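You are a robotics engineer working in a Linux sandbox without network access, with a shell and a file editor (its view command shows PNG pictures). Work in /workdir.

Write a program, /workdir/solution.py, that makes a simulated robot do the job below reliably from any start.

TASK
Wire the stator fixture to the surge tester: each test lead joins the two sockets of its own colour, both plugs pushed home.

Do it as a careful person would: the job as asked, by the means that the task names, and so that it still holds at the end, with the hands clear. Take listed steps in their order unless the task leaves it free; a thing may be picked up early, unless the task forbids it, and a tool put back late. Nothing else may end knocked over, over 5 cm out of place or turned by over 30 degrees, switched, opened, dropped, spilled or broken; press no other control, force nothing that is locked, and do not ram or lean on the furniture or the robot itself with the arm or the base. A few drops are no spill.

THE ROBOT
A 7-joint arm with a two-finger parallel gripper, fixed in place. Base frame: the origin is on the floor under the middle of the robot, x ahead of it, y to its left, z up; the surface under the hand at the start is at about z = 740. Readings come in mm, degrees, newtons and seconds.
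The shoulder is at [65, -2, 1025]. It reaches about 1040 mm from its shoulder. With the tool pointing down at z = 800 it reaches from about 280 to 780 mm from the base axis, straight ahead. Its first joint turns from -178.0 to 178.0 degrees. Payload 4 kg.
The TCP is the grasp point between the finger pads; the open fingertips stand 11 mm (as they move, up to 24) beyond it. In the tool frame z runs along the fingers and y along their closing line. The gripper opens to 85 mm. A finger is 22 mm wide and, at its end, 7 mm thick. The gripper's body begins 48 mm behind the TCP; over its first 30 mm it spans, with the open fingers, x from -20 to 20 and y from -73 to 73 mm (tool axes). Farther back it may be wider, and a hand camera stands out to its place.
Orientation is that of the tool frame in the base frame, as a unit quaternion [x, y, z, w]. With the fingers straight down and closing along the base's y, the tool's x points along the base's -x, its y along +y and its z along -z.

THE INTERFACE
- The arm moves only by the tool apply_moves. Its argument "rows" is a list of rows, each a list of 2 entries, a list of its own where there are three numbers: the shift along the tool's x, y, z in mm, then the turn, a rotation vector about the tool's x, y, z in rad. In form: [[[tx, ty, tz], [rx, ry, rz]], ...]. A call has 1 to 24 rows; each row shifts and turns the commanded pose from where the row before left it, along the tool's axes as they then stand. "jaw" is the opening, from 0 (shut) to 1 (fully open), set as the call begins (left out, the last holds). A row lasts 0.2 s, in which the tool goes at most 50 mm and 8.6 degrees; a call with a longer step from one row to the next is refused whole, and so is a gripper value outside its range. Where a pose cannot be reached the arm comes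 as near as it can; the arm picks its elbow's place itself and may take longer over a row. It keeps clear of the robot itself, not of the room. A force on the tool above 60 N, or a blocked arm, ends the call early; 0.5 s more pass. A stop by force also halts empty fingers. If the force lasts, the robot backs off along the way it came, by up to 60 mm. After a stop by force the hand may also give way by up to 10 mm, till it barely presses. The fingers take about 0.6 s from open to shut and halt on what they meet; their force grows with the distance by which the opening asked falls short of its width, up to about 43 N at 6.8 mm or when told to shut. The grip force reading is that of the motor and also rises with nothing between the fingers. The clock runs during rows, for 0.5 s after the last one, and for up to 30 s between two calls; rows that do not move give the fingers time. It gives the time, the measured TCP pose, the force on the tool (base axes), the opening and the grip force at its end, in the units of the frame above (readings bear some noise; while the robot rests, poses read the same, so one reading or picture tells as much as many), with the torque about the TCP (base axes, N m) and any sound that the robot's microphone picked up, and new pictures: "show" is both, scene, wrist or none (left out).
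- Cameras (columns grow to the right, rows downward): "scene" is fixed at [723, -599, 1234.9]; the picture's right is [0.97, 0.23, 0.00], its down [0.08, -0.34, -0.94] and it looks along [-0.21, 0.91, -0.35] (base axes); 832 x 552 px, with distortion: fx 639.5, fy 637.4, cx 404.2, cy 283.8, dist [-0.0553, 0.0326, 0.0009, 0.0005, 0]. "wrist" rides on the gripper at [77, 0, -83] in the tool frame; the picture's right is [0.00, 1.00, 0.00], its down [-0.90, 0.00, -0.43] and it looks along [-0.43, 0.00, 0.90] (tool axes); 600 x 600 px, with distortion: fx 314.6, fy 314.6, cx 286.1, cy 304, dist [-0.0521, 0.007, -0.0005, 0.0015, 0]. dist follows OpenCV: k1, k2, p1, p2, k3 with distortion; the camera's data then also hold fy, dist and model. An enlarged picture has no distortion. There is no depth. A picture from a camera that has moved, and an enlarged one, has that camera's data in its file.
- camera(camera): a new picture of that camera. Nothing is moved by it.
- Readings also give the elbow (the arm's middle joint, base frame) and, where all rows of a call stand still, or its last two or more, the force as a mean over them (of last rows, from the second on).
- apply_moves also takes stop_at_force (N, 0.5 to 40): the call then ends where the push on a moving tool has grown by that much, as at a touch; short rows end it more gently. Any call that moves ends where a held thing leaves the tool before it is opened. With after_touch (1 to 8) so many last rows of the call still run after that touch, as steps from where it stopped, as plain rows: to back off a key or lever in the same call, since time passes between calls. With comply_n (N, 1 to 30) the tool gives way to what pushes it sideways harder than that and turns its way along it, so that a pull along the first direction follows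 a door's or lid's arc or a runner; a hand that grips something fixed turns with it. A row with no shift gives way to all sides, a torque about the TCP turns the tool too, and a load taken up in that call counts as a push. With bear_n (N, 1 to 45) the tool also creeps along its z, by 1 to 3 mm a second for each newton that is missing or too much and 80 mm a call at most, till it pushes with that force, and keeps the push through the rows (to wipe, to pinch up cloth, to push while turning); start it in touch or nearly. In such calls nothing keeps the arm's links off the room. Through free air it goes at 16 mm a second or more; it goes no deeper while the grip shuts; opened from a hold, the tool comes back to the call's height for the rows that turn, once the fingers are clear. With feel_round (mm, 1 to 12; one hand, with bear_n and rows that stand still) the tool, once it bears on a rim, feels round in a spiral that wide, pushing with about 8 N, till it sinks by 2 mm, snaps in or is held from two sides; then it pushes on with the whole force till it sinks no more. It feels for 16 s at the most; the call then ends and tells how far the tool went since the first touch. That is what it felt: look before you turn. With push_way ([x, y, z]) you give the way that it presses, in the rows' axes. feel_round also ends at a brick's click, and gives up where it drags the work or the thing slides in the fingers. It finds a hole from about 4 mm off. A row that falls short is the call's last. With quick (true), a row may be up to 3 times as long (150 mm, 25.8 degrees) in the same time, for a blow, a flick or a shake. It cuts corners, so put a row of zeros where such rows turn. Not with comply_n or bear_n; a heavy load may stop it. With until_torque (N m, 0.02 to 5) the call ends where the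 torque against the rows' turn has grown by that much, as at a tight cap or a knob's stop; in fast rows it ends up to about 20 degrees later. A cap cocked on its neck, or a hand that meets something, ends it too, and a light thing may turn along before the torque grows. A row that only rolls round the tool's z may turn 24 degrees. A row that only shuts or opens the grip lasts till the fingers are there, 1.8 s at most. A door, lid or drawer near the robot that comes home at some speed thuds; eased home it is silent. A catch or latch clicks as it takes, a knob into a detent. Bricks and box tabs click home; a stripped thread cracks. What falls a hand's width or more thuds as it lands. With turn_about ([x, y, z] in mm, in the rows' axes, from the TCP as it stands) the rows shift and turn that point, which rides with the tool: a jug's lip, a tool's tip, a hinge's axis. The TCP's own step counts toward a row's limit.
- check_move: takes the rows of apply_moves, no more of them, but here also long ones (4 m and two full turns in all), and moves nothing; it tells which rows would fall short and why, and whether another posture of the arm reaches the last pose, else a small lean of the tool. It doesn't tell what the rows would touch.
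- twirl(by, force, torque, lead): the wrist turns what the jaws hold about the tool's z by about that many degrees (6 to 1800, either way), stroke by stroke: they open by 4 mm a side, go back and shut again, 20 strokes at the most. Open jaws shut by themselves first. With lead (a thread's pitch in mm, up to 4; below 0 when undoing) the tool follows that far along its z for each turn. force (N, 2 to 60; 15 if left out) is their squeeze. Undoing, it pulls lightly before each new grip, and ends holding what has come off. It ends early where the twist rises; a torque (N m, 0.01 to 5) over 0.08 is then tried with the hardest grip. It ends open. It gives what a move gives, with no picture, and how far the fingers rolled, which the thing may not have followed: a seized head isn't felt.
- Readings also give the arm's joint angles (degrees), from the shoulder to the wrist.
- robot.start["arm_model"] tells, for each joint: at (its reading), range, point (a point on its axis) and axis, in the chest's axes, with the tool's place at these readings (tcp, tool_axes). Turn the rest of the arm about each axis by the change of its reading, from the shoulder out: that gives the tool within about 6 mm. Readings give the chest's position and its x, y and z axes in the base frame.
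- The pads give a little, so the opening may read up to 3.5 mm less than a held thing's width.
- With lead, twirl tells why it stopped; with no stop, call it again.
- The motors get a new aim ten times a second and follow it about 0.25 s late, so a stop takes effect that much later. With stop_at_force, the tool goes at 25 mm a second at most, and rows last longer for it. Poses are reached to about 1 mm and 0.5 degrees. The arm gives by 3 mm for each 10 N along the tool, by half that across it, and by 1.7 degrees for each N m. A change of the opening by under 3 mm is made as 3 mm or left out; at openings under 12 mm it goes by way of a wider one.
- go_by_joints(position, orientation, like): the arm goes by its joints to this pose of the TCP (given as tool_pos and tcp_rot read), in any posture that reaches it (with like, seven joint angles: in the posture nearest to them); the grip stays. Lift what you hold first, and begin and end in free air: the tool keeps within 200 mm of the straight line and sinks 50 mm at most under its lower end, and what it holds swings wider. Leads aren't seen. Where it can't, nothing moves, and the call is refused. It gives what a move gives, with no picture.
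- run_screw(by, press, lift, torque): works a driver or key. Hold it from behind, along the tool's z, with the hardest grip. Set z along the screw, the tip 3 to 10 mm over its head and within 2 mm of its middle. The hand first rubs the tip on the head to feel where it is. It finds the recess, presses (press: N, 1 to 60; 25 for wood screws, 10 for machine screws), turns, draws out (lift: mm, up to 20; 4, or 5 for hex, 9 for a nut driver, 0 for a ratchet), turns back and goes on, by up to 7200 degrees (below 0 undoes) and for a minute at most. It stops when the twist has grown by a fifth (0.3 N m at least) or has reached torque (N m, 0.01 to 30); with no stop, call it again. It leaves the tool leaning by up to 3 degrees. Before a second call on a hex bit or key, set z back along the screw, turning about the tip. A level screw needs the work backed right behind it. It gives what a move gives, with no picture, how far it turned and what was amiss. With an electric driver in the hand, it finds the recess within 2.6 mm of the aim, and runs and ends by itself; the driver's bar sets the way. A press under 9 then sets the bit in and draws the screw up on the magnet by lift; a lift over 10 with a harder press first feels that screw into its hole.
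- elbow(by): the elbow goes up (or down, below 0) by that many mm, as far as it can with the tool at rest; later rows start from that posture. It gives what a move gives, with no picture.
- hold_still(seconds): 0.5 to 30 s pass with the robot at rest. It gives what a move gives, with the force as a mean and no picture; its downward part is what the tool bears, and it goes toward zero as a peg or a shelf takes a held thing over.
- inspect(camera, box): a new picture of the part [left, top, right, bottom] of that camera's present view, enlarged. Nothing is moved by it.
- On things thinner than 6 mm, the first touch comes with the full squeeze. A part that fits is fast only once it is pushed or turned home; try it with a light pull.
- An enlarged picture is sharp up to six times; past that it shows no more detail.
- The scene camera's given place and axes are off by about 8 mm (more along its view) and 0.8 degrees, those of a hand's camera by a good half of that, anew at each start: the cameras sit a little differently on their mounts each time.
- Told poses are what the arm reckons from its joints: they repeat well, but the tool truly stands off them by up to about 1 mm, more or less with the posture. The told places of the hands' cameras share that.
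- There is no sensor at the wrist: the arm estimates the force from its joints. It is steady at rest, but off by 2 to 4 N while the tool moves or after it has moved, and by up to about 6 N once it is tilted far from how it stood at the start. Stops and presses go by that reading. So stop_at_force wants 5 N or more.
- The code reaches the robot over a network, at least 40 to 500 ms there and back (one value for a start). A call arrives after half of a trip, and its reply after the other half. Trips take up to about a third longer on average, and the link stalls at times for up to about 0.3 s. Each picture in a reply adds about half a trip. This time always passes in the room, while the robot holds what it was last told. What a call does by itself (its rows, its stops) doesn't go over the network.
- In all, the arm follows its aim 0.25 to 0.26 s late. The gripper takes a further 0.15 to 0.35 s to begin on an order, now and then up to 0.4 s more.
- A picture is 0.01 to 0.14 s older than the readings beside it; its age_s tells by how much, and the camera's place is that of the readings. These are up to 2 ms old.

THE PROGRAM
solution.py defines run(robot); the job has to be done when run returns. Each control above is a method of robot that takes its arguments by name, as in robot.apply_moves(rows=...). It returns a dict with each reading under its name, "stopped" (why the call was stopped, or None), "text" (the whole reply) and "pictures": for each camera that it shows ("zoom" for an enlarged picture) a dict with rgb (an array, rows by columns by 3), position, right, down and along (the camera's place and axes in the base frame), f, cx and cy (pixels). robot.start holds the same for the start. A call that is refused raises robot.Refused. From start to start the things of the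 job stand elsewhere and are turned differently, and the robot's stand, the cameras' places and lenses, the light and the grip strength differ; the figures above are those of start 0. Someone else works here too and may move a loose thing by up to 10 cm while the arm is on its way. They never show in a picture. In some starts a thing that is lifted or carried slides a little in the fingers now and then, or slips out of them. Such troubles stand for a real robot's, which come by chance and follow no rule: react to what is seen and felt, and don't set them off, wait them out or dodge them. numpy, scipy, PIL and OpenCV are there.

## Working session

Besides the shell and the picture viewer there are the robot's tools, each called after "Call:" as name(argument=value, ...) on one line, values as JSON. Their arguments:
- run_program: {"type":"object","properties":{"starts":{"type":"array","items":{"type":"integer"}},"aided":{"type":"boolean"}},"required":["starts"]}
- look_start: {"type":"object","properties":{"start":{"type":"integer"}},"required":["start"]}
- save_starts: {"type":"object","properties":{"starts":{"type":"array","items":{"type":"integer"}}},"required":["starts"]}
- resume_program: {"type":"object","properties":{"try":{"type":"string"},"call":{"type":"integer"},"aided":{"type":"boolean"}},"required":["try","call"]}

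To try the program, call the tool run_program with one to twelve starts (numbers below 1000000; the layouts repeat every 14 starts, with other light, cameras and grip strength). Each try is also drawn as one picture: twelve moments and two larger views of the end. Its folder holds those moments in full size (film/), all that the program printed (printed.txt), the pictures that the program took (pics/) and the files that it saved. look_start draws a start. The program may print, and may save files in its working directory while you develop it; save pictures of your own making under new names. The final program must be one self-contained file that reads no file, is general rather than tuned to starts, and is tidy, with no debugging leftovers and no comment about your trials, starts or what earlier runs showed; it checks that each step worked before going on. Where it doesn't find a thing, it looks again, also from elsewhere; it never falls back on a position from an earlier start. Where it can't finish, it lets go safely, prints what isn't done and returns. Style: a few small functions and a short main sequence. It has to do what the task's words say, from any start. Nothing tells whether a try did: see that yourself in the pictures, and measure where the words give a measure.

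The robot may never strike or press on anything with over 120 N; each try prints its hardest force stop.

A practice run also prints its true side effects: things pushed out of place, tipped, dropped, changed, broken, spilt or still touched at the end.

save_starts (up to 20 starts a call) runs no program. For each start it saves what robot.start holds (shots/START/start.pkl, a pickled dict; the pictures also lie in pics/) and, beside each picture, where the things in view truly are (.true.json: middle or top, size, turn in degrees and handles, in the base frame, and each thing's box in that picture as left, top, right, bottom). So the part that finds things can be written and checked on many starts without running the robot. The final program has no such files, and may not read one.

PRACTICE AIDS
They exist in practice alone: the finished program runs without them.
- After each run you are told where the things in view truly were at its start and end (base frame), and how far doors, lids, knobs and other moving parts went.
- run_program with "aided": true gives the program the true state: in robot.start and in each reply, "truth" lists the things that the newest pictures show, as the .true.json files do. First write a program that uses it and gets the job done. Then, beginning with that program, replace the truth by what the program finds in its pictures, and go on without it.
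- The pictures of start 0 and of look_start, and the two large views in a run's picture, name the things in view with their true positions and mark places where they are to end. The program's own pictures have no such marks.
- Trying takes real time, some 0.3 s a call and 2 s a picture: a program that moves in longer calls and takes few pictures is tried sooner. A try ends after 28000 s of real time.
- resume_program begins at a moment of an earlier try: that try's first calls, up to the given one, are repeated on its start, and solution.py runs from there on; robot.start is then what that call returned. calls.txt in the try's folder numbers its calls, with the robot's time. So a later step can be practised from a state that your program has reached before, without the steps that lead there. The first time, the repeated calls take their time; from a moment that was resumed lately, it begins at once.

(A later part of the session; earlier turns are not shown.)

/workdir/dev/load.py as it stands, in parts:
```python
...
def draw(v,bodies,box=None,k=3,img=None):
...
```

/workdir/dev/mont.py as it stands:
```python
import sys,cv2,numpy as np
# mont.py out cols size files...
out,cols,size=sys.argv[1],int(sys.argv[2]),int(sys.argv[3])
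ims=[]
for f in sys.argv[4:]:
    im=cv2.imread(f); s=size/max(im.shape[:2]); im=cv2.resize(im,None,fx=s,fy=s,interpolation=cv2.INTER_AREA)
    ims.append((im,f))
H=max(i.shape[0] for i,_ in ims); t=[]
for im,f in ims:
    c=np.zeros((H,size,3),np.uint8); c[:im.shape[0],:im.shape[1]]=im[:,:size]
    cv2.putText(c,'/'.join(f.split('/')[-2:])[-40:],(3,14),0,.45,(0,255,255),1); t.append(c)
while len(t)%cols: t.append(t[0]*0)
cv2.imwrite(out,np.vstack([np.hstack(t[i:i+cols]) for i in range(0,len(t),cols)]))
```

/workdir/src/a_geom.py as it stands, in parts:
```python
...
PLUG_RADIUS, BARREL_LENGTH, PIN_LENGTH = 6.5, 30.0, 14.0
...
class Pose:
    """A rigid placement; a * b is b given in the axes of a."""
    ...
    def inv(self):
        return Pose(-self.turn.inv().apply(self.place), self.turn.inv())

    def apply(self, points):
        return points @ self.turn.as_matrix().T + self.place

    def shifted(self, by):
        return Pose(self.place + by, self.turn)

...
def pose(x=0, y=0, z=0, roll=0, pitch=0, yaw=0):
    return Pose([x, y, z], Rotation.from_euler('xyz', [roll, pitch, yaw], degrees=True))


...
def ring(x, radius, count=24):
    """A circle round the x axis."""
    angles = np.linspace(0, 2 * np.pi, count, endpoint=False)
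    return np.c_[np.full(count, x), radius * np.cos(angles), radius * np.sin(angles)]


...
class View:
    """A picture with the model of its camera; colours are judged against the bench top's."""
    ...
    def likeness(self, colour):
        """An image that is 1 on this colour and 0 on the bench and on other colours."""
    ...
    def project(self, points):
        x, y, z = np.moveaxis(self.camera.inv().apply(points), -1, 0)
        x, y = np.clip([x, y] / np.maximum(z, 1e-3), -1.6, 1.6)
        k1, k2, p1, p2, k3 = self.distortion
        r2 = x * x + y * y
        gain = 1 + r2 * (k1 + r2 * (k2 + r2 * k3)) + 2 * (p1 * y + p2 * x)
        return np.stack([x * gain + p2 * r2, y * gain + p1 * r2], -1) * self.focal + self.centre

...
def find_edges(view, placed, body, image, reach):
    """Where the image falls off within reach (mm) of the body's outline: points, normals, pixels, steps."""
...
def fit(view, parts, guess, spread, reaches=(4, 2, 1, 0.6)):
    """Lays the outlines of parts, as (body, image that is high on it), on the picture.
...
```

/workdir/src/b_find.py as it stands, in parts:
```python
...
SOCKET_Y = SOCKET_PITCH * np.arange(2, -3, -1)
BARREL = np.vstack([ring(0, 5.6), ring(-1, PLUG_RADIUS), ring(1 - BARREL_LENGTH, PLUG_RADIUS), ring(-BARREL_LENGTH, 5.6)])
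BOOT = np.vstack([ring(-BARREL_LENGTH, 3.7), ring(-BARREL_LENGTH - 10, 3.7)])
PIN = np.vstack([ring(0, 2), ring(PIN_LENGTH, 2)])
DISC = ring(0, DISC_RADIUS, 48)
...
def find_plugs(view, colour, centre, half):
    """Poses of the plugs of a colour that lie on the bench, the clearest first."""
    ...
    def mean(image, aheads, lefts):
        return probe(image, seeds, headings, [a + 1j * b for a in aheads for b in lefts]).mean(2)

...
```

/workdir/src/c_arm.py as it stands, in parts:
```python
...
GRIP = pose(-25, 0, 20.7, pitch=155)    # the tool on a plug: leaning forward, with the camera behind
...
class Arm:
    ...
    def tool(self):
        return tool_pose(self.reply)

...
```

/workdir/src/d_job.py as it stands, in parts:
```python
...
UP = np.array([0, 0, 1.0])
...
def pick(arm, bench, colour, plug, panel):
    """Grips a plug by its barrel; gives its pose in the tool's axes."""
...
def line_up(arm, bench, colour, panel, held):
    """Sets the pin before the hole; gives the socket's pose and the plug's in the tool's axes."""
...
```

View /workdir/v/a.png

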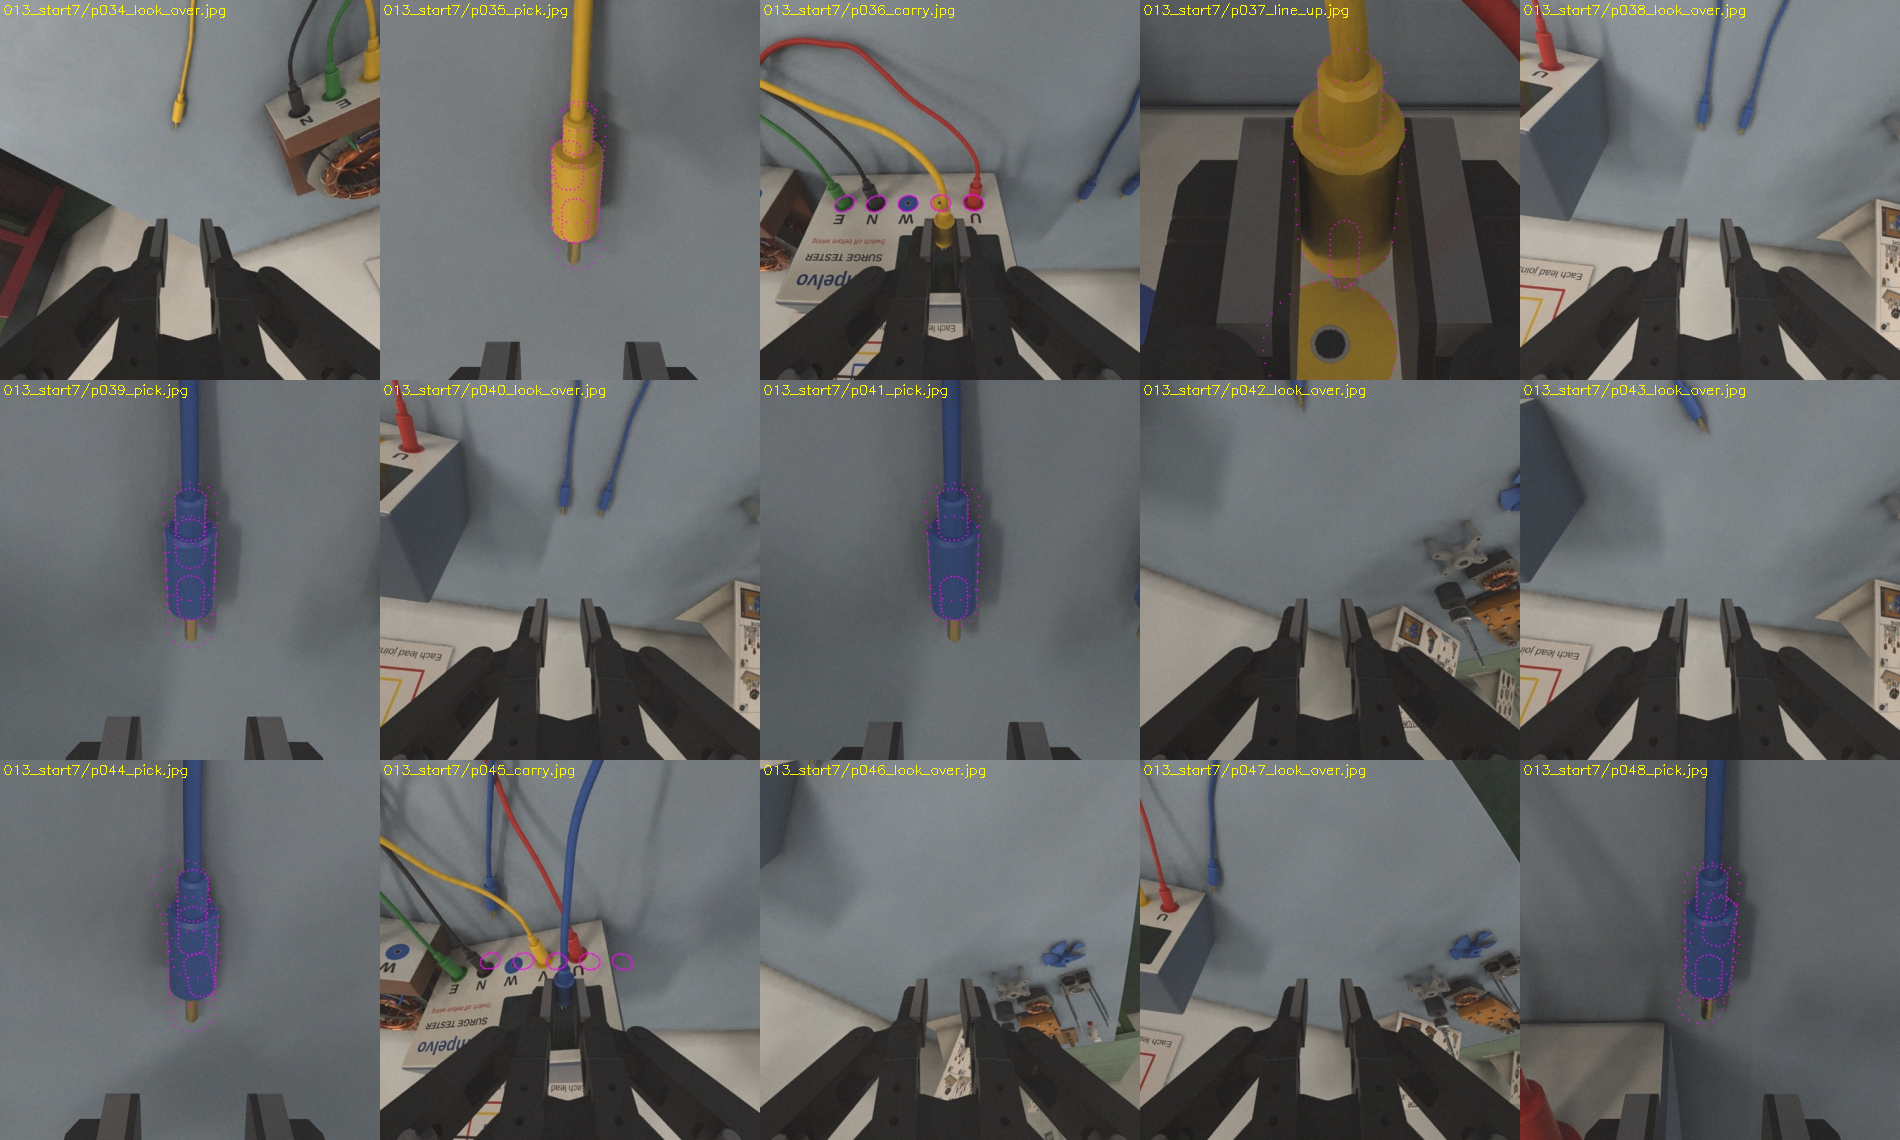

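View /workdir/v/b.png

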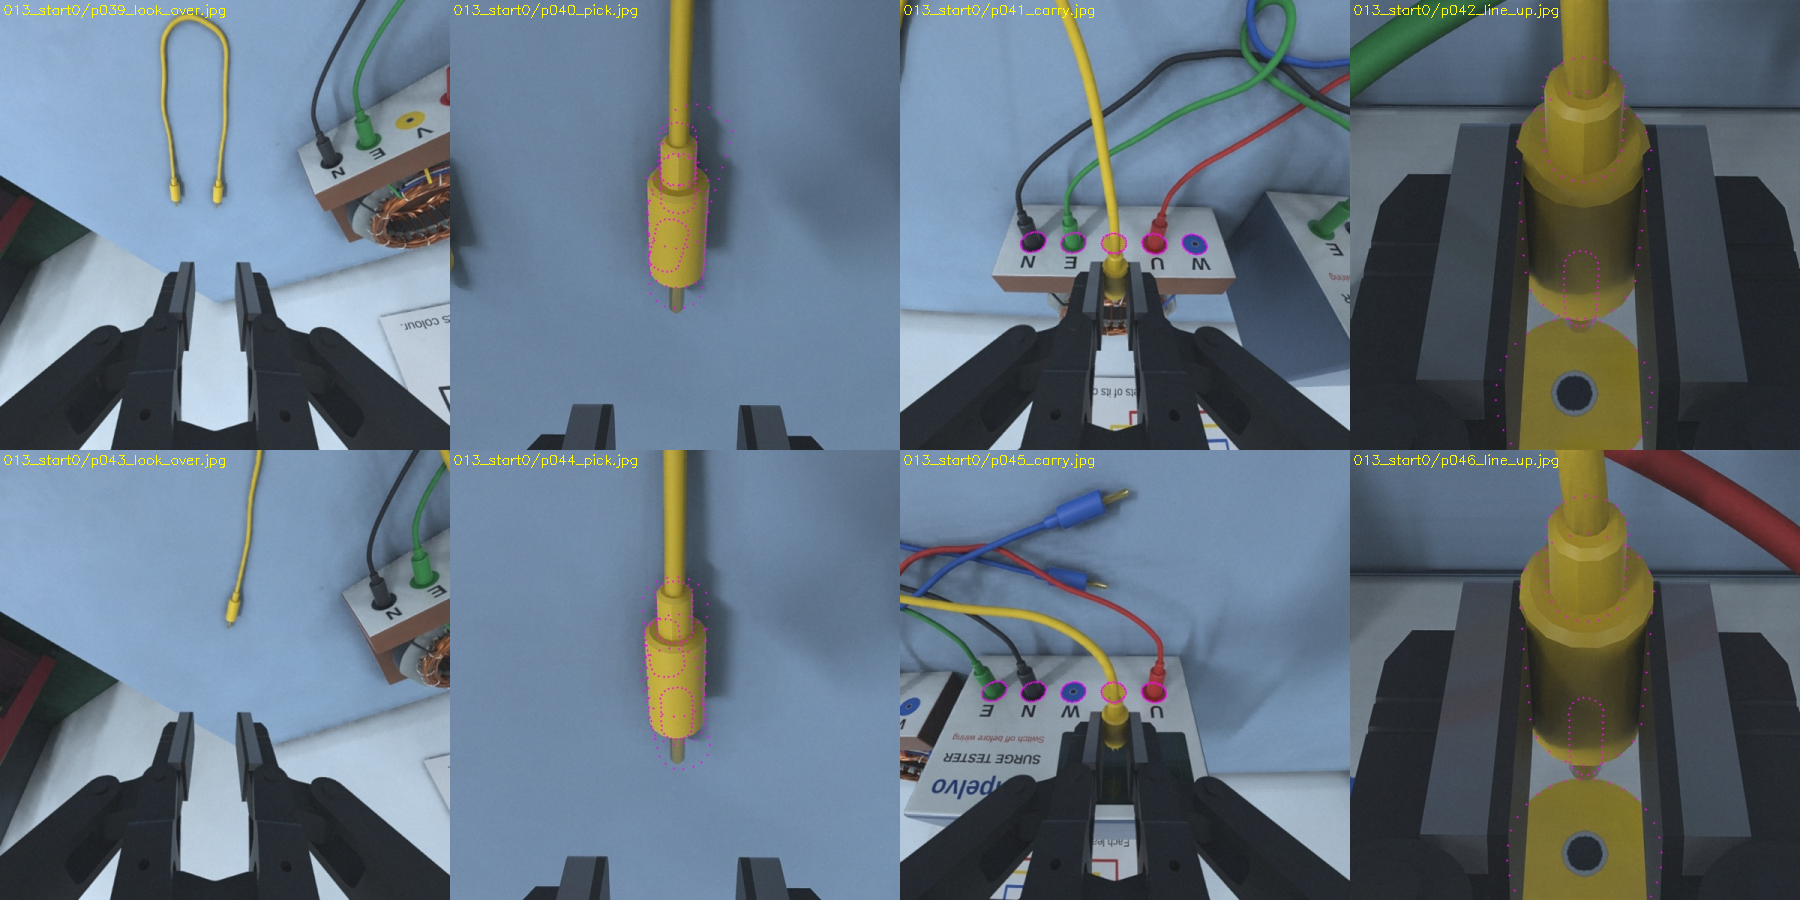

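```bash
cd /workdir && cat >> dev/load.py <<'E'
def PQ(t): return Pose(t[0],Rotation.from_quat(t[1]))
def rec(f):
    d=pickle.load(open(f,'rb')); T=PQ(d['tool']); M=PQ(d['mount'])
    v=View(d['picture'],T*M*T.inv(),d['bench']); v.tool=T; v.truth=d['truth']; v.done=d['done']
    v.finger_row=v.project(T.apply(np.array([11.,0,22])))[1]
    v.panels=d['panels'] and {k:PQ(p) for k,p in d['panels'].items()}
    return v
E
cat > /tmp/a.py <<'E'
exec(open('dev/load.py').read())
V=[]
for f in sorted(glob.glob('runs/013_*/*line_up.pkl')):
    v=rec(f); g=v.tool*GRIP.inv()
    t=min([t for t in v.truth if 'plug' in t['name']],key=lambda t:np.linalg.norm(t['centre']-g.place))
    V.append((v,t['name'].split()[0],g,t))
print([t['tilt'] for *_,t in V]); print(np.mean([g.inv().apply(np.array(t['centre'])) for v,c,g,t in V],0))
W=[]
for f in sorted(glob.glob('runs/013_*/*pick.pkl')):
    v=rec(f); g=v.tool.shifted(-55*UP)*GRIP.inv()
    t=min([t for t in v.truth if 'plug' in t['name']],key=lambda t:np.linalg.norm(t['centre']-g.place)); c=t['name'].split()[0]
    p=find_plugs(v,c,(g*pose(x=-15)).place,60)
    if p: W.append((v,c,p[0],t))
print(np.mean([g.inv().apply(np.array(t['centre'])) for v,c,g,t in W],0))
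def shape(x):
    R,cf,cr,L,r,l,cb=x
    return [np.vstack([ring(0,R-cf),ring(-cf,R),ring(cr-L,R),ring(-L,R-cr)]),np.vstack([ring(-L,r),ring(cb-L-l,r),ring(-L-l,r-cb)])]
x=np.array([6.45,.9,.9,30,3.7,10,.7])
A=[(v,c,g,np.array([2,1,.7,.01,.01,1])) for v,c,g,t in V if c!='black']+[(v,c,g,np.array([2,1,.3,.01,.01,2])) for v,c,g,t in W if c!='black']
for it in range(3):
    E=[]
    for v,c,g,sp in A:
        im=v.likeness(c); B=shape(x); P,sh=fit(v,[(b,im) for b in B],g,sp,(3,1.5,.7))
        e=[find_edges(v,P,b,im,.7) for b in B]; E.append((v,P,[q[2][q[3]>.2] for q in e]))
    def res(z):
        out=[]; B=shape(z[:7])
        for i,(v,P,e) in enumerate(E):
            Q=P*pose(x=z[7+i])
            for b,px in zip(B,e):
                eq=ConvexHull(v.project(Q.apply(b))).equations; out.append((px@eq[:,:2].T+eq[:,2]).max(1))
        return np.concatenate(out)
    o=least_squares(res,np.r_[x,np.zeros(len(E))],loss='cauchy',f_scale=1,max_nfev=8); x=o.x[:7]; print(x.round(2),np.median(np.abs(o.fun)))
for (v,c,g,sp),(_,P,_) in list(zip(A,E))[:12]:
    im=v.likeness(c); Q,_=fit(v,[(b,im) for b in shape(x)],g,np.array([1.5,.5,1,.01,3,.7]),(4,2,1,.5)); d=g.inv()*Q
    print(c,(g.inv()*P).place.round(1),d.place.round(1),d.turn.as_rotvec(degrees=True).round(1))
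t=[draw(v,[(P,b) for b in shape(x)]+[(P,PIN)],(400,560),1) for v,P,_ in E[0:12:3]]+[draw(v,[(P,b) for b in shape(x)]+[(P,PIN)],(400,560),2) for v,P,_ in E[12:24:3]]
cv2.imwrite('v/a.png',np.vstack([np.hstack(t[:4]),np.hstack(t[4:8])]))
E
python /tmp/a.py
```

```text
[90, 90, 91, 90, 90, 90, 90, 90, 90, 90, 91, 90, 90, 90, 90, 91]
[-13.19292551   0.04274534   0.11773519]
[-13.78815801  -0.50556805   0.31843508]
[ 6.46  1.15  2.59 31.56  3.57  9.11  1.45] 0.5150443093553463
[ 6.48  1.2   3.4  31.74  3.54  9.92  2.98] 0.5462479585963678
[ 6.48  1.56  4.04 32.44  3.53  9.    2.71] 0.38745463669070546
red [-0.8  0.3  0.5] [-0.7  0.3  0.6] [-0.  -0.3 -0.2]
red [-1.4  0.3 -0.6] [-2.   0.3 -0.3] [ 0.   0.3 -0.6]
green [-0.9  0.1 -0.6] [-1.1  0.1 -0.4] [-0.  -0.1 -0.2]
green [-0.9  0.1 -2.4] [-0.9  0.1 -2.3] [-0.   0.1  0.5]
yellow [ 1.6  0.2 -0. ] [0.7 0.2 0.4] [ 0.   0.4 -0.2]
yellow [-1.5 -0.2 -0.1] [-1.3 -0.2  0. ] [-0.  -0.3 -0.1]
red [-0.7  0.5  0. ] [-1.2  0.5  0.4] [-0.   0.1  0.3]
red [-0.1  0.6 -0.2] [-0.9  0.5  0.3] [ 0.   0.3 -0.1]
green [-1.9  0.5  0.4] [-1.8  0.5  0.5] [-0.  -0.4 -0.2]
green [-0.5  0.6 -0.1] [-0.6  0.5  0.1] [-0.  -0.2 -0.4]
yellow [ 1.6  0.3 -0.3] [0.3 0.2 0.3] [-0.   0.7  0.2]
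yellow [ 0.6  1.2 -0.1] [0.4 1.1 0.1] [-0.  -0.1 -0.1]
```

View /workdir/v/a.png

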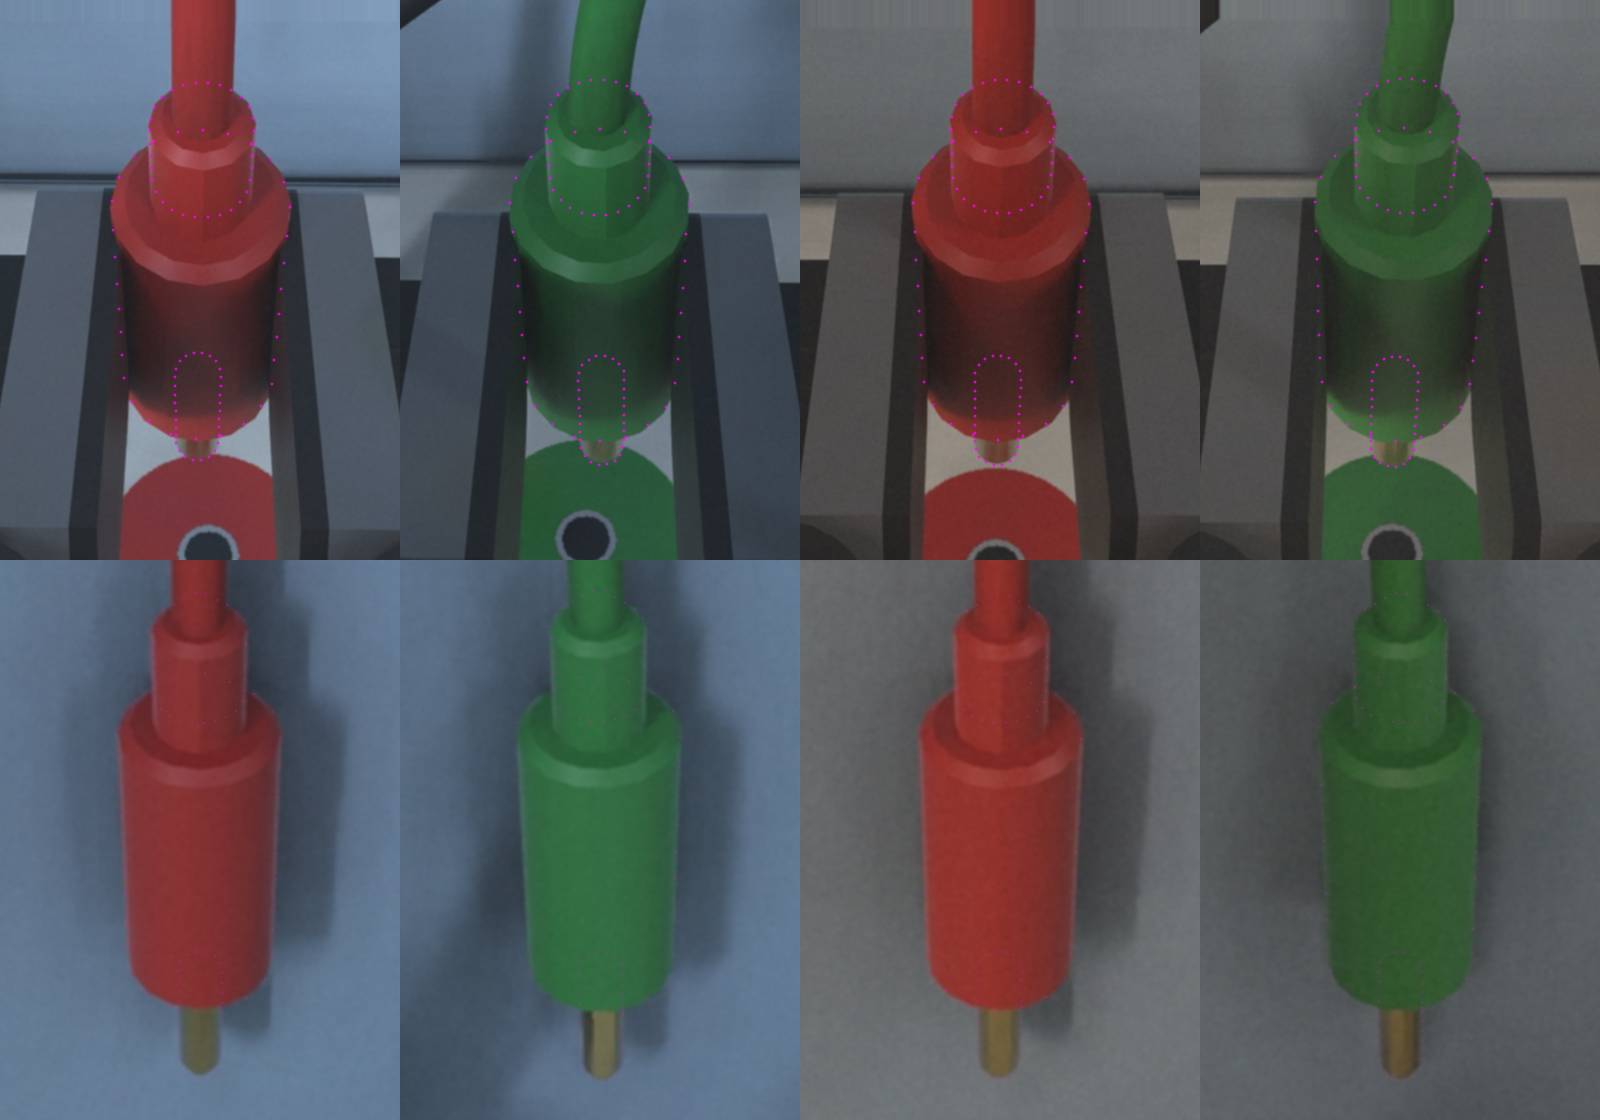

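```bash
cd /workdir && cat > /tmp/ed.py <<'E'
s=open('src/b_find.py').read()
a=s.index('BARREL = '); b=s.index('PIN = ')
s=s[:a]+'''BARREL = np.vstack([ring(0, 5), ring(-1.7, PLUG_RADIUS), ring(-28.6, PLUG_RADIUS), ring(-BARREL_LENGTH, 5.3)])
BOOT = np.vstack([ring(-BARREL_LENGTH, 3.55), ring(-38.9, 3.55), ring(-40, 2.6)])
'''+s[b:]
open('src/b_find.py','w').write(s)
E
python /tmp/ed.py; cat > /tmp/a.py <<'E'
exec(open('dev/load.py').read())
for f in sorted(glob.glob('runs/013_*/*line_up.pkl')):
    v=rec(f); g=v.tool*GRIP.inv()
    S_,c=min([(P*pose(y=y),c) for k,P in v.panels.items() for y,c in zip(SOCKET_Y,k)],key=lambda q:np.linalg.norm(q[0].place-(g*pose(x=40)).place))
    im=-v.level.mean(2); H=ring(0,2.4,48)
    P,sh=fit(v,[(H,im)],S_,np.array([.05,1,1,.01,.01,.01]),(2,1,.5))
    def rad(body,image):
        pt,n,px,st=find_edges(v,P,body,image,.8); d=((px-v.project(P.apply(pt)))*n).sum(1)/np.linalg.norm(n,axis=1)
        return np.median(d[st>.15])/(v.focal[0]/np.linalg.norm(P.place-v.camera.place)) if (st>.15).any() else np.nan, np.median(st)
    print(c,(S_.inv()*P).place.round(2),sh.round(2),np.round(rad(H,im),2),np.round(rad(DISC,v.likeness(c)),2))
E
python /tmp/a.py; grep -n "pick SETBACK" -B3 runs/013_start0/log.txt | grep PIC;  python dev/mont.py v/a.png 4 450 runs/013_start0/p0{20,21,24,28,31,32,37,38}*.jpg
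```

```text
red [-0.    0.41  0.45] [1.] [0.05 0.57] [0.01 0.04]
red [-0.    0.41  0.74] [1.] [0.07 0.61] [-0.04  0.11]
black [-0.   -0.4   0.66] [1.] [0.07 0.61] [0.09 0.  ]
black [-0.    0.12  0.09] [1.] [0.05 0.58] [-0.02  0.  ]
green [-0.   -0.15  0.34] [1.] [0.07 0.56] [-0.14  0.01]
green [-0.   -0.58  0.04] [1.] [0.07 0.57] [0. 0.]
yellow [-0.    0.35  0.61] [1.] [0.07 0.57] [-0.07  0.07]
yellow [-0.    0.34  0.17] [1.] [0.08 0.55] [-0.06  0.06]
red [-0.    0.47  0.51] [1.] [0.06 0.58] [0.01 0.05]
red [-0.    0.45  0.69] [1.] [0.09 0.51] [0.03 0.04]
black [-0.    0.05  0.46] [1.] [0.06 0.56] [0.01 0.06]
black [-0.   -0.06  0.23] [1.] [0.06 0.56] [-0.12  0.02]
green [-0.   -0.05  0.38] [1.] [0.06 0.53] [-0.1  0. ]
green [-0.    0.26  0.43] [1.] [0.06 0.49] [-0.02  0.  ]
yellow [-0.   -0.04  0.5 ] [1.] [0.08 0.51] [-0.07  0.05]
yellow [-0.    0.17  0.31] [1.] [0.06 0.52] [-0.05  0.03]
228- 279.3 c244 PIC p032_pick
239- 296.2 c255 PIC p034_pick
250- 312.5 c266 PIC p036_pick
261- 328.8 c277 PIC p038_pick
```

View /workdir/v/a.png

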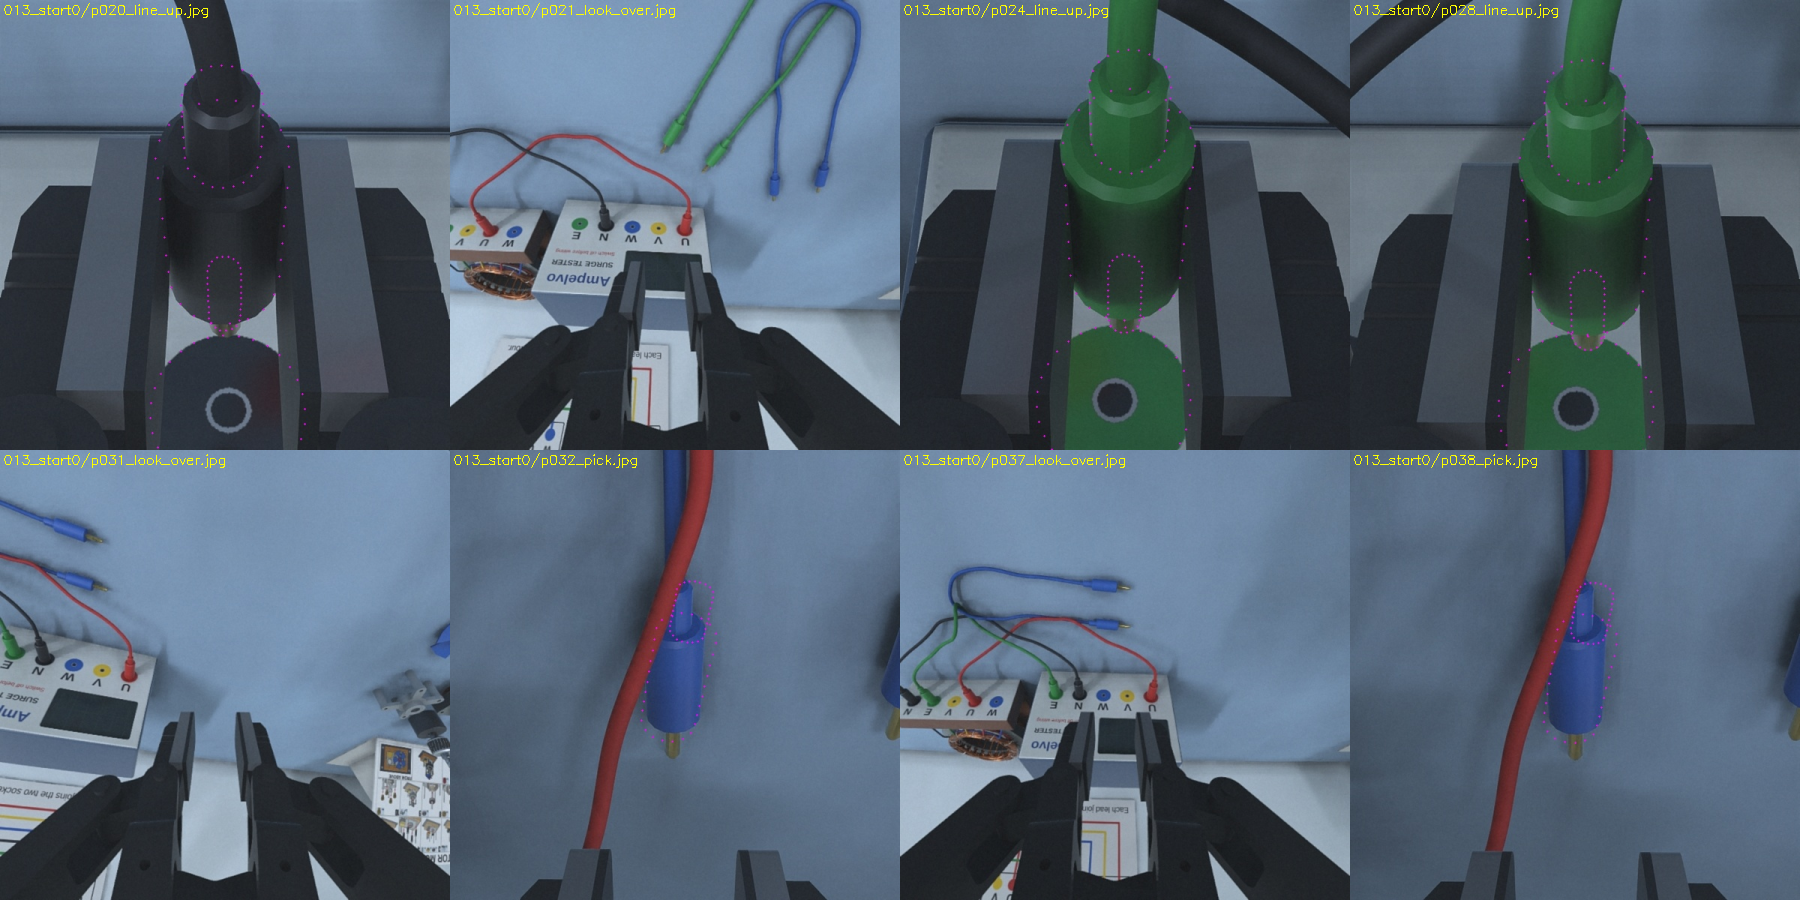

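```bash
cd /workdir && wc -l src/*.py dev/* && cat src/a_geom.py src/b_find.py
```

```text
  156 src/a_geom.py
  112 src/b_find.py
  165 src/c_arm.py
  231 src/d_job.py
   76 dev/base.py
    9 dev/build.sh
   48 dev/cal.py
   12 dev/exp_common.py
   72 dev/hooks.py
   30 dev/load.py
   22 dev/m1.py
   10 dev/m2.py
   28 dev/m3.py
   13 dev/mont.py
    4 dev/mounts.pkl
    9 dev/push.py
  997 total
"""Wires the stator fixture to the surge tester with five colour-coded test leads."""
from itertools import permutations

import cv2
import numpy as np
from scipy.ndimage import gaussian_filter1d, map_coordinates
from scipy.optimize import least_squares
from scipy.spatial import ConvexHull
from scipy.spatial.transform import Rotation

COLOURS = ('red', 'green', 'black', 'blue', 'yellow')
# log(red / green) + i log(blue / green), taken against the bench top
HUES = {'red': 0.95 - 0.14j, 'green': -0.46 - 0.58j, 'black': 0.1 - 0.07j, 'blue': -0.23 + 0.38j,
        'yellow': 0.28 - 0.95j, 'brass': 0.2 - 0.4j}
BENCH_Z = 740.0
SOCKET_HEIGHT, SOCKET_PITCH, DISC_RADIUS = 48.0, 36.0, 11.0
PLUG_RADIUS, BARREL_LENGTH, PIN_LENGTH = 6.5, 30.0, 14.0
CELL = 2.0


# ---------------------------------------------------------------- geometry (mm, degrees)

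class Pose:
    """A rigid placement; a * b is b given in the axes of a."""

    def __init__(self, place, turn):
        self.place, self.turn = np.array(place, float), turn

    def __mul__(self, other):
        return Pose(self.apply(other.place), self.turn * other.turn)

    def inv(self):
        return Pose(-self.turn.inv().apply(self.place), self.turn.inv())

    def apply(self, points):
        return points @ self.turn.as_matrix().T + self.place

    def shifted(self, by):
        return Pose(self.place + by, self.turn)

    @property
    def heading(self):
        x, y, _ = self.turn.apply([1, 0, 0])
        return np.degrees(np.arctan2(y, x))


def pose(x=0, y=0, z=0, roll=0, pitch=0, yaw=0):
    return Pose([x, y, z], Rotation.from_euler('xyz', [roll, pitch, yaw], degrees=True))


def tool_pose(reply):
    return Pose(reply['tool_pos'], Rotation.from_quat(reply['tcp_rot']))


def ring(x, radius, count=24):
    """A circle round the x axis."""
    angles = np.linspace(0, 2 * np.pi, count, endpoint=False)
    return np.c_[np.full(count, x), radius * np.cos(angles), radius * np.sin(angles)]


def wrap(angle):
    return (angle + 180) % 360 - 180


# ---------------------------------------------------------------- pictures

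class View:
    """A picture with the model of its camera; colours are judged against the bench top's."""

    def __init__(self, picture, correction=pose(), bench=None):
        axes = np.array([picture[key] for key in ('right', 'down', 'along')])
        self.camera = correction * Pose(picture['position'], Rotation.from_matrix(axes.T))
        self.focal = np.array([picture['f'], picture.get('fy', picture['f'])])
        self.centre = np.array([picture['cx'], picture['cy']])
        self.distortion = picture.get('dist', np.zeros(5))
        self.picture, self.finger_row = picture, np.inf
        self.level = np.log(cv2.GaussianBlur(np.asarray(picture['rgb'], np.float32), (0, 0), 0.7) + 8)
        upper = self.level[:len(self.level) // 2:4, ::4].reshape(-1, 3)
        self.bench = np.median(upper[upper[:, 2] >= np.percentile(upper[:, 2], 50)], axis=0) if bench is None else bench

    def likeness(self, colour):
        """An image that is 1 on this colour and 0 on the bench and on other colours."""
        red, green, blue = np.moveaxis(self.level - self.bench, -1, 0)
        hue = (red - green) + 1j * (blue - green)
        if colour == 'bench':
            return np.clip(2 - 10 * np.abs(hue), 0, 1) * np.clip(4 + (red + green + blue) * 2, 0, 1)
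        if colour == 'black':
            darkness = np.clip(-(red + green + blue) / 1.5 - 0.5, 0, 1)
            return darkness * np.clip(2 - 5 * np.abs(hue - HUES[colour]), 0, 1)
        ratio = hue / HUES[colour]
        return np.clip(ratio.real - np.abs(ratio.imag), 0, 1)

    def project(self, points):
        x, y, z = np.moveaxis(self.camera.inv().apply(points), -1, 0)
        x, y = np.clip([x, y] / np.maximum(z, 1e-3), -1.6, 1.6)
        k1, k2, p1, p2, k3 = self.distortion
        r2 = x * x + y * y
        gain = 1 + r2 * (k1 + r2 * (k2 + r2 * k3)) + 2 * (p1 * y + p2 * x)
        return np.stack([x * gain + p2 * r2, y * gain + p1 * r2], -1) * self.focal + self.centre

    def shows(self, point):
        column, row = self.project(point)
        return 40 < column < self.level.shape[1] - 40 and 40 < row < self.finger_row - 25


def sample(image, pixels, outside=0.0):
    return map_coordinates(image, [pixels[..., 1], pixels[..., 0]], order=1, cval=outside)


def outline(view, placed, body, count=48):
    """Points of a convex body that lie on its outline, and the outline's normals in the picture."""
    pixels = view.project(placed.apply(body))
    loop = ConvexHull(pixels).vertices
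    loop = np.r_[loop, loop[0]]
    sides = np.diff(pixels[loop], axis=0)
    lengths = np.linalg.norm(sides, axis=1)
    at = np.interp((np.arange(count) + 0.5) / count * lengths.sum(), np.r_[0, np.cumsum(lengths)], range(len(loop)))
    side, part = at.astype(int), at[:, None] % 1
    points = body[loop[side]] * (1 - part) + body[loop[side + 1]] * part
    return points, sides[side, ::-1] * [1, -1] / lengths[side, None]


def find_edges(view, placed, body, image, reach):
    """Where the image falls off within reach (mm) of the body's outline: points, normals, pixels, steps."""
    points, normals = outline(view, placed, body)
    scale = view.focal[0] / np.linalg.norm(placed.place + placed.turn.apply(body.mean(0)) - view.camera.place)
    offsets = np.arange(-reach * scale - 2, reach * scale + 2, 0.25)
    lines = view.project(placed.apply(points))[:, None] + normals[:, None] * offsets[:, None]
    fall = -10 * np.nan_to_num(gaussian_filter1d(sample(image, lines, np.nan), 4, order=1, mode='nearest'))
    best = (fall * np.exp(-0.5 * (offsets / offsets[0]) ** 2)).argmax(1)
    each = np.arange(len(points))
    return points, normals / (0.3 + scale * reach / 4), lines[each, best], fall[each, best]


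def fit(view, parts, guess, spread, reaches=(4, 2, 1, 0.6)):
    """Lays the outlines of parts, as (body, image that is high on it), on the picture.

    spread is the doubt in the guess along and about its own axes. Gives the pose and, for each
    part, the share of its outline that was found.
    """
    change = np.zeros(6)
    for reach in reaches:
        found = [find_edges(view, guess * pose(*change), body, image, reach) for body, image in parts]
        points, normals, pixels, steps = map(np.concatenate, zip(*found))
        weights = np.clip(steps / 0.2 - 0.5, 0, 1)

        def misses(values):
            return ((view.project((guess * pose(*values)).apply(points)) - pixels) * normals).sum(1)

        def costs(values):
            miss = misses(values)
            return np.r_[weights * miss / np.sqrt(1 + miss ** 2), values / spread]

        change = least_squares(costs, change, x_scale=spread, max_nfev=20).x
    met = (weights > 0.3) & (np.abs(misses(change)) < 3)
    return guess * pose(*change), met.reshape(len(parts), -1).mean(1)


def top_view(view, images, centre, half):
    """The images as seen from above on the level plane through centre: the cells' places and values."""
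    steps = np.arange(-half, half, CELL)
    cells = centre + np.stack(np.meshgrid(steps, steps, [0], indexing='ij'), -1)[:, :, 0]
    pixels = view.project(cells)
    pixels[pixels[..., 1] > view.finger_row] = -1
    return cells, np.stack([sample(image, pixels) for image in images], -1)


def probe(values, seeds, headings, offsets):
    """The values at offsets (ahead + i left) from seed cells, as [seed, heading, offset, image]."""
    turned = np.exp(1j * np.radians(headings))[:, None] * np.array(offsets) / CELL
    rows, columns = (np.clip(seeds[:, k, None, None] + np.rint(part).astype(int), 0, len(values) - 1)
                     for k, part in enumerate((turned.real, turned.imag)))
    return values[rows, columns]


def peaks(scores, places, least, apart):
    """Indices of the best scores, no two of them closer than apart."""
    kept = []
    for i in np.argsort(-scores):
        if scores[i] > least and all(np.linalg.norm(places[i] - places[k]) > apart for k in kept):
            kept.append(i)
    return kept


# ---------------------------------------------------------------- the things
# A panel's x axis points into it at the middle socket; a plug's runs from the barrel's front along the pin.

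SOCKET_Y = SOCKET_PITCH * np.arange(2, -3, -1)
BARREL = np.vstack([ring(0, 5), ring(-1.7, PLUG_RADIUS), ring(-28.6, PLUG_RADIUS), ring(-BARREL_LENGTH, 5.3)])
BOOT = np.vstack([ring(-BARREL_LENGTH, 3.55), ring(-38.9, 3.55), ring(-40, 2.6)])
PIN = np.vstack([ring(0, 2), ring(PIN_LENGTH, 2)])
DISC = ring(0, DISC_RADIUS, 48)
PAD = np.array([(side * (6 + 5 * np.cos(a)), y, z) for side in (-1, 1) for y in (0, 1.4)
                for a, z in [(0, -26.3)] + [(a, 6 + 5 * np.sin(a)) for a in np.linspace(0, np.pi / 2, 7)]])


def mount_error(views, gap):
    """How the hand camera is off, from the open finger pads in views given in the tool's axes."""
    view, dark = views[0], -np.max([each.level.mean(2) for each in views], axis=0)
    pads = [(PAD + [0, gap / 2, 0]) * [1, side, 1] for side in (-1, 1)]
    points, normals = map(np.concatenate, zip(*(outline(view, pose(), pad, 32) for pad in pads)))
    shifts = np.mgrid[-18:19, -18:19, -18:19].reshape(3, -1).T
    pixels = view.project(points + shifts[:, None])
    contrast = np.clip(sample(dark, pixels - 2 * normals) - sample(dark, pixels + 2 * normals), 0, 0.5).mean(1)
    seen, shares = fit(view, [(pad, dark) for pad in pads], pose(*shifts[contrast.argmax()]),
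                       np.array([5, 5, 5, 0.3, 0.3, 0.3]), (2, 1, 0.6))
    return seen.inv() if shares.mean() > 0.5 else None


def fit_panel(view, guess, colours, reaches=(6, 3, 1.5, 0.8)):
    """The panel's pose from the outlines of its discs, and how many discs' worth of outline agree."""
    discs = [(DISC + [0, y, 0], view.likeness(colour)) for y, colour in zip(SOCKET_Y, colours)]
    placed, shares = fit(view, discs, guess, np.array([10, 10, 1, 0.01, 0.01, 5]), reaches)
    return placed, shares.sum()


def find_panels(view, centre, half):
    """Rows of five sockets, one of each colour, as {colours from left to right: pose}."""
    cells, values = top_view(view, [view.likeness(colour) for colour in COLOURS], centre, half)
    values = cv2.GaussianBlur(values, (0, 0), 1.2)
    reds = np.argwhere(values[::2, ::2, 0] > 0.4)[:1500] * 2
    headings = np.arange(-180, 180, 3)
    sight = cells[tuple(reds.T)] - view.camera.place
    facing = np.cos(np.radians(headings) - np.arctan2(sight[:, 1:2], sight[:, :1])) > 0.2
    rows = []
    for red_y in SOCKET_Y:
        across = SOCKET_Y - red_y
        discs = sum(probe(values, reds, headings, 1j * (across + side)) for side in (-6, 6)) / 2
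        gaps = probe(values, reds, headings, 1j * (across[1:] + SOCKET_PITCH / 2)).max(3).mean(2)
        scores = (discs.max(2).mean(2) + discs.max(2).min(2) - gaps) * facing
        for i in peaks(scores.max(1), cells[tuple(reds.T)], 0.6, 30)[:2]:
            best = scores[i].argmax()
            order = max(permutations(range(5)), key=lambda each: discs[i, best, range(5), each].sum())
            colours = tuple(COLOURS[k] for k in order)
            guess = pose(*cells[tuple(reds[i])], yaw=headings[best]) * pose(y=-red_y)
            rows.append((colours, *fit_panel(view, guess, colours)))
    best = peaks(np.array([row[2] for row in rows]), [row[1].place for row in rows], 4.1, 150)
    return dict(rows[i][:2] for i in best)


def plug_parts(view, colour):
    image = view.likeness(colour)
    return [(BARREL, image), (BOOT, image), (PIN, view.likeness('brass'))]


def find_plugs(view, colour, centre, half):
    """Poses of the plugs of a colour that lie on the bench, the clearest first."""
    parts = plug_parts(view, colour)
    cells, values = top_view(view, [parts[0][1], parts[2][1], view.likeness('bench')], centre, half)
    own, brass, bench = np.ascontiguousarray(np.moveaxis(values, -1, 0))
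    seeds = np.argwhere((cv2.blur(own, (5, 5)) > 0.6) & (cv2.blur(bench, (25, 25)) > 0.35))
    headings = np.arange(-180, 180, 6)

    def mean(image, aheads, lefts):
        return probe(image, seeds, headings, [a + 1j * b for a in aheads for b in lefts]).mean(2)

    scores = (mean(own, (-12, -6, 0, 6, 12), (-4, 0, 4)) - mean(own, (-10, 0, 10), (-12, 12))
              + 0.3 * mean(own, (-20, -26, -32), (0,)) - 0.3 * mean(own, (-24, -32), (-8, 8))
              + 0.3 * mean(brass, (20, 23, 26), (0,)) - 0.6 * mean(own, (22, 34), (-5, 5)))
    plugs, marks = [], []
    for i in peaks(scores.max(1), cells[tuple(seeds.T)], 0.8, 12)[:6]:
        guess = pose(*cells[tuple(seeds[i])], yaw=headings[scores[i].argmax()]) * pose(x=BARREL_LENGTH / 2)
        placed, shares = fit(view, parts[:2], guess, np.array([4, 4, 0.3, 0.01, 0.5, 8]), (4, 2, 1))
        plugs.append(placed)
        marks.append(scores[i].max() + shares[0])
        placed.info = (round(float(scores[i].max()), 2), round(float(shares[0]), 2))
    middles = [plug.apply(np.array([-22.0, 0, 0])) for plug in plugs]
    return [plugs[i] for i in peaks(np.array(marks), middles, 1.6, 14)]
```

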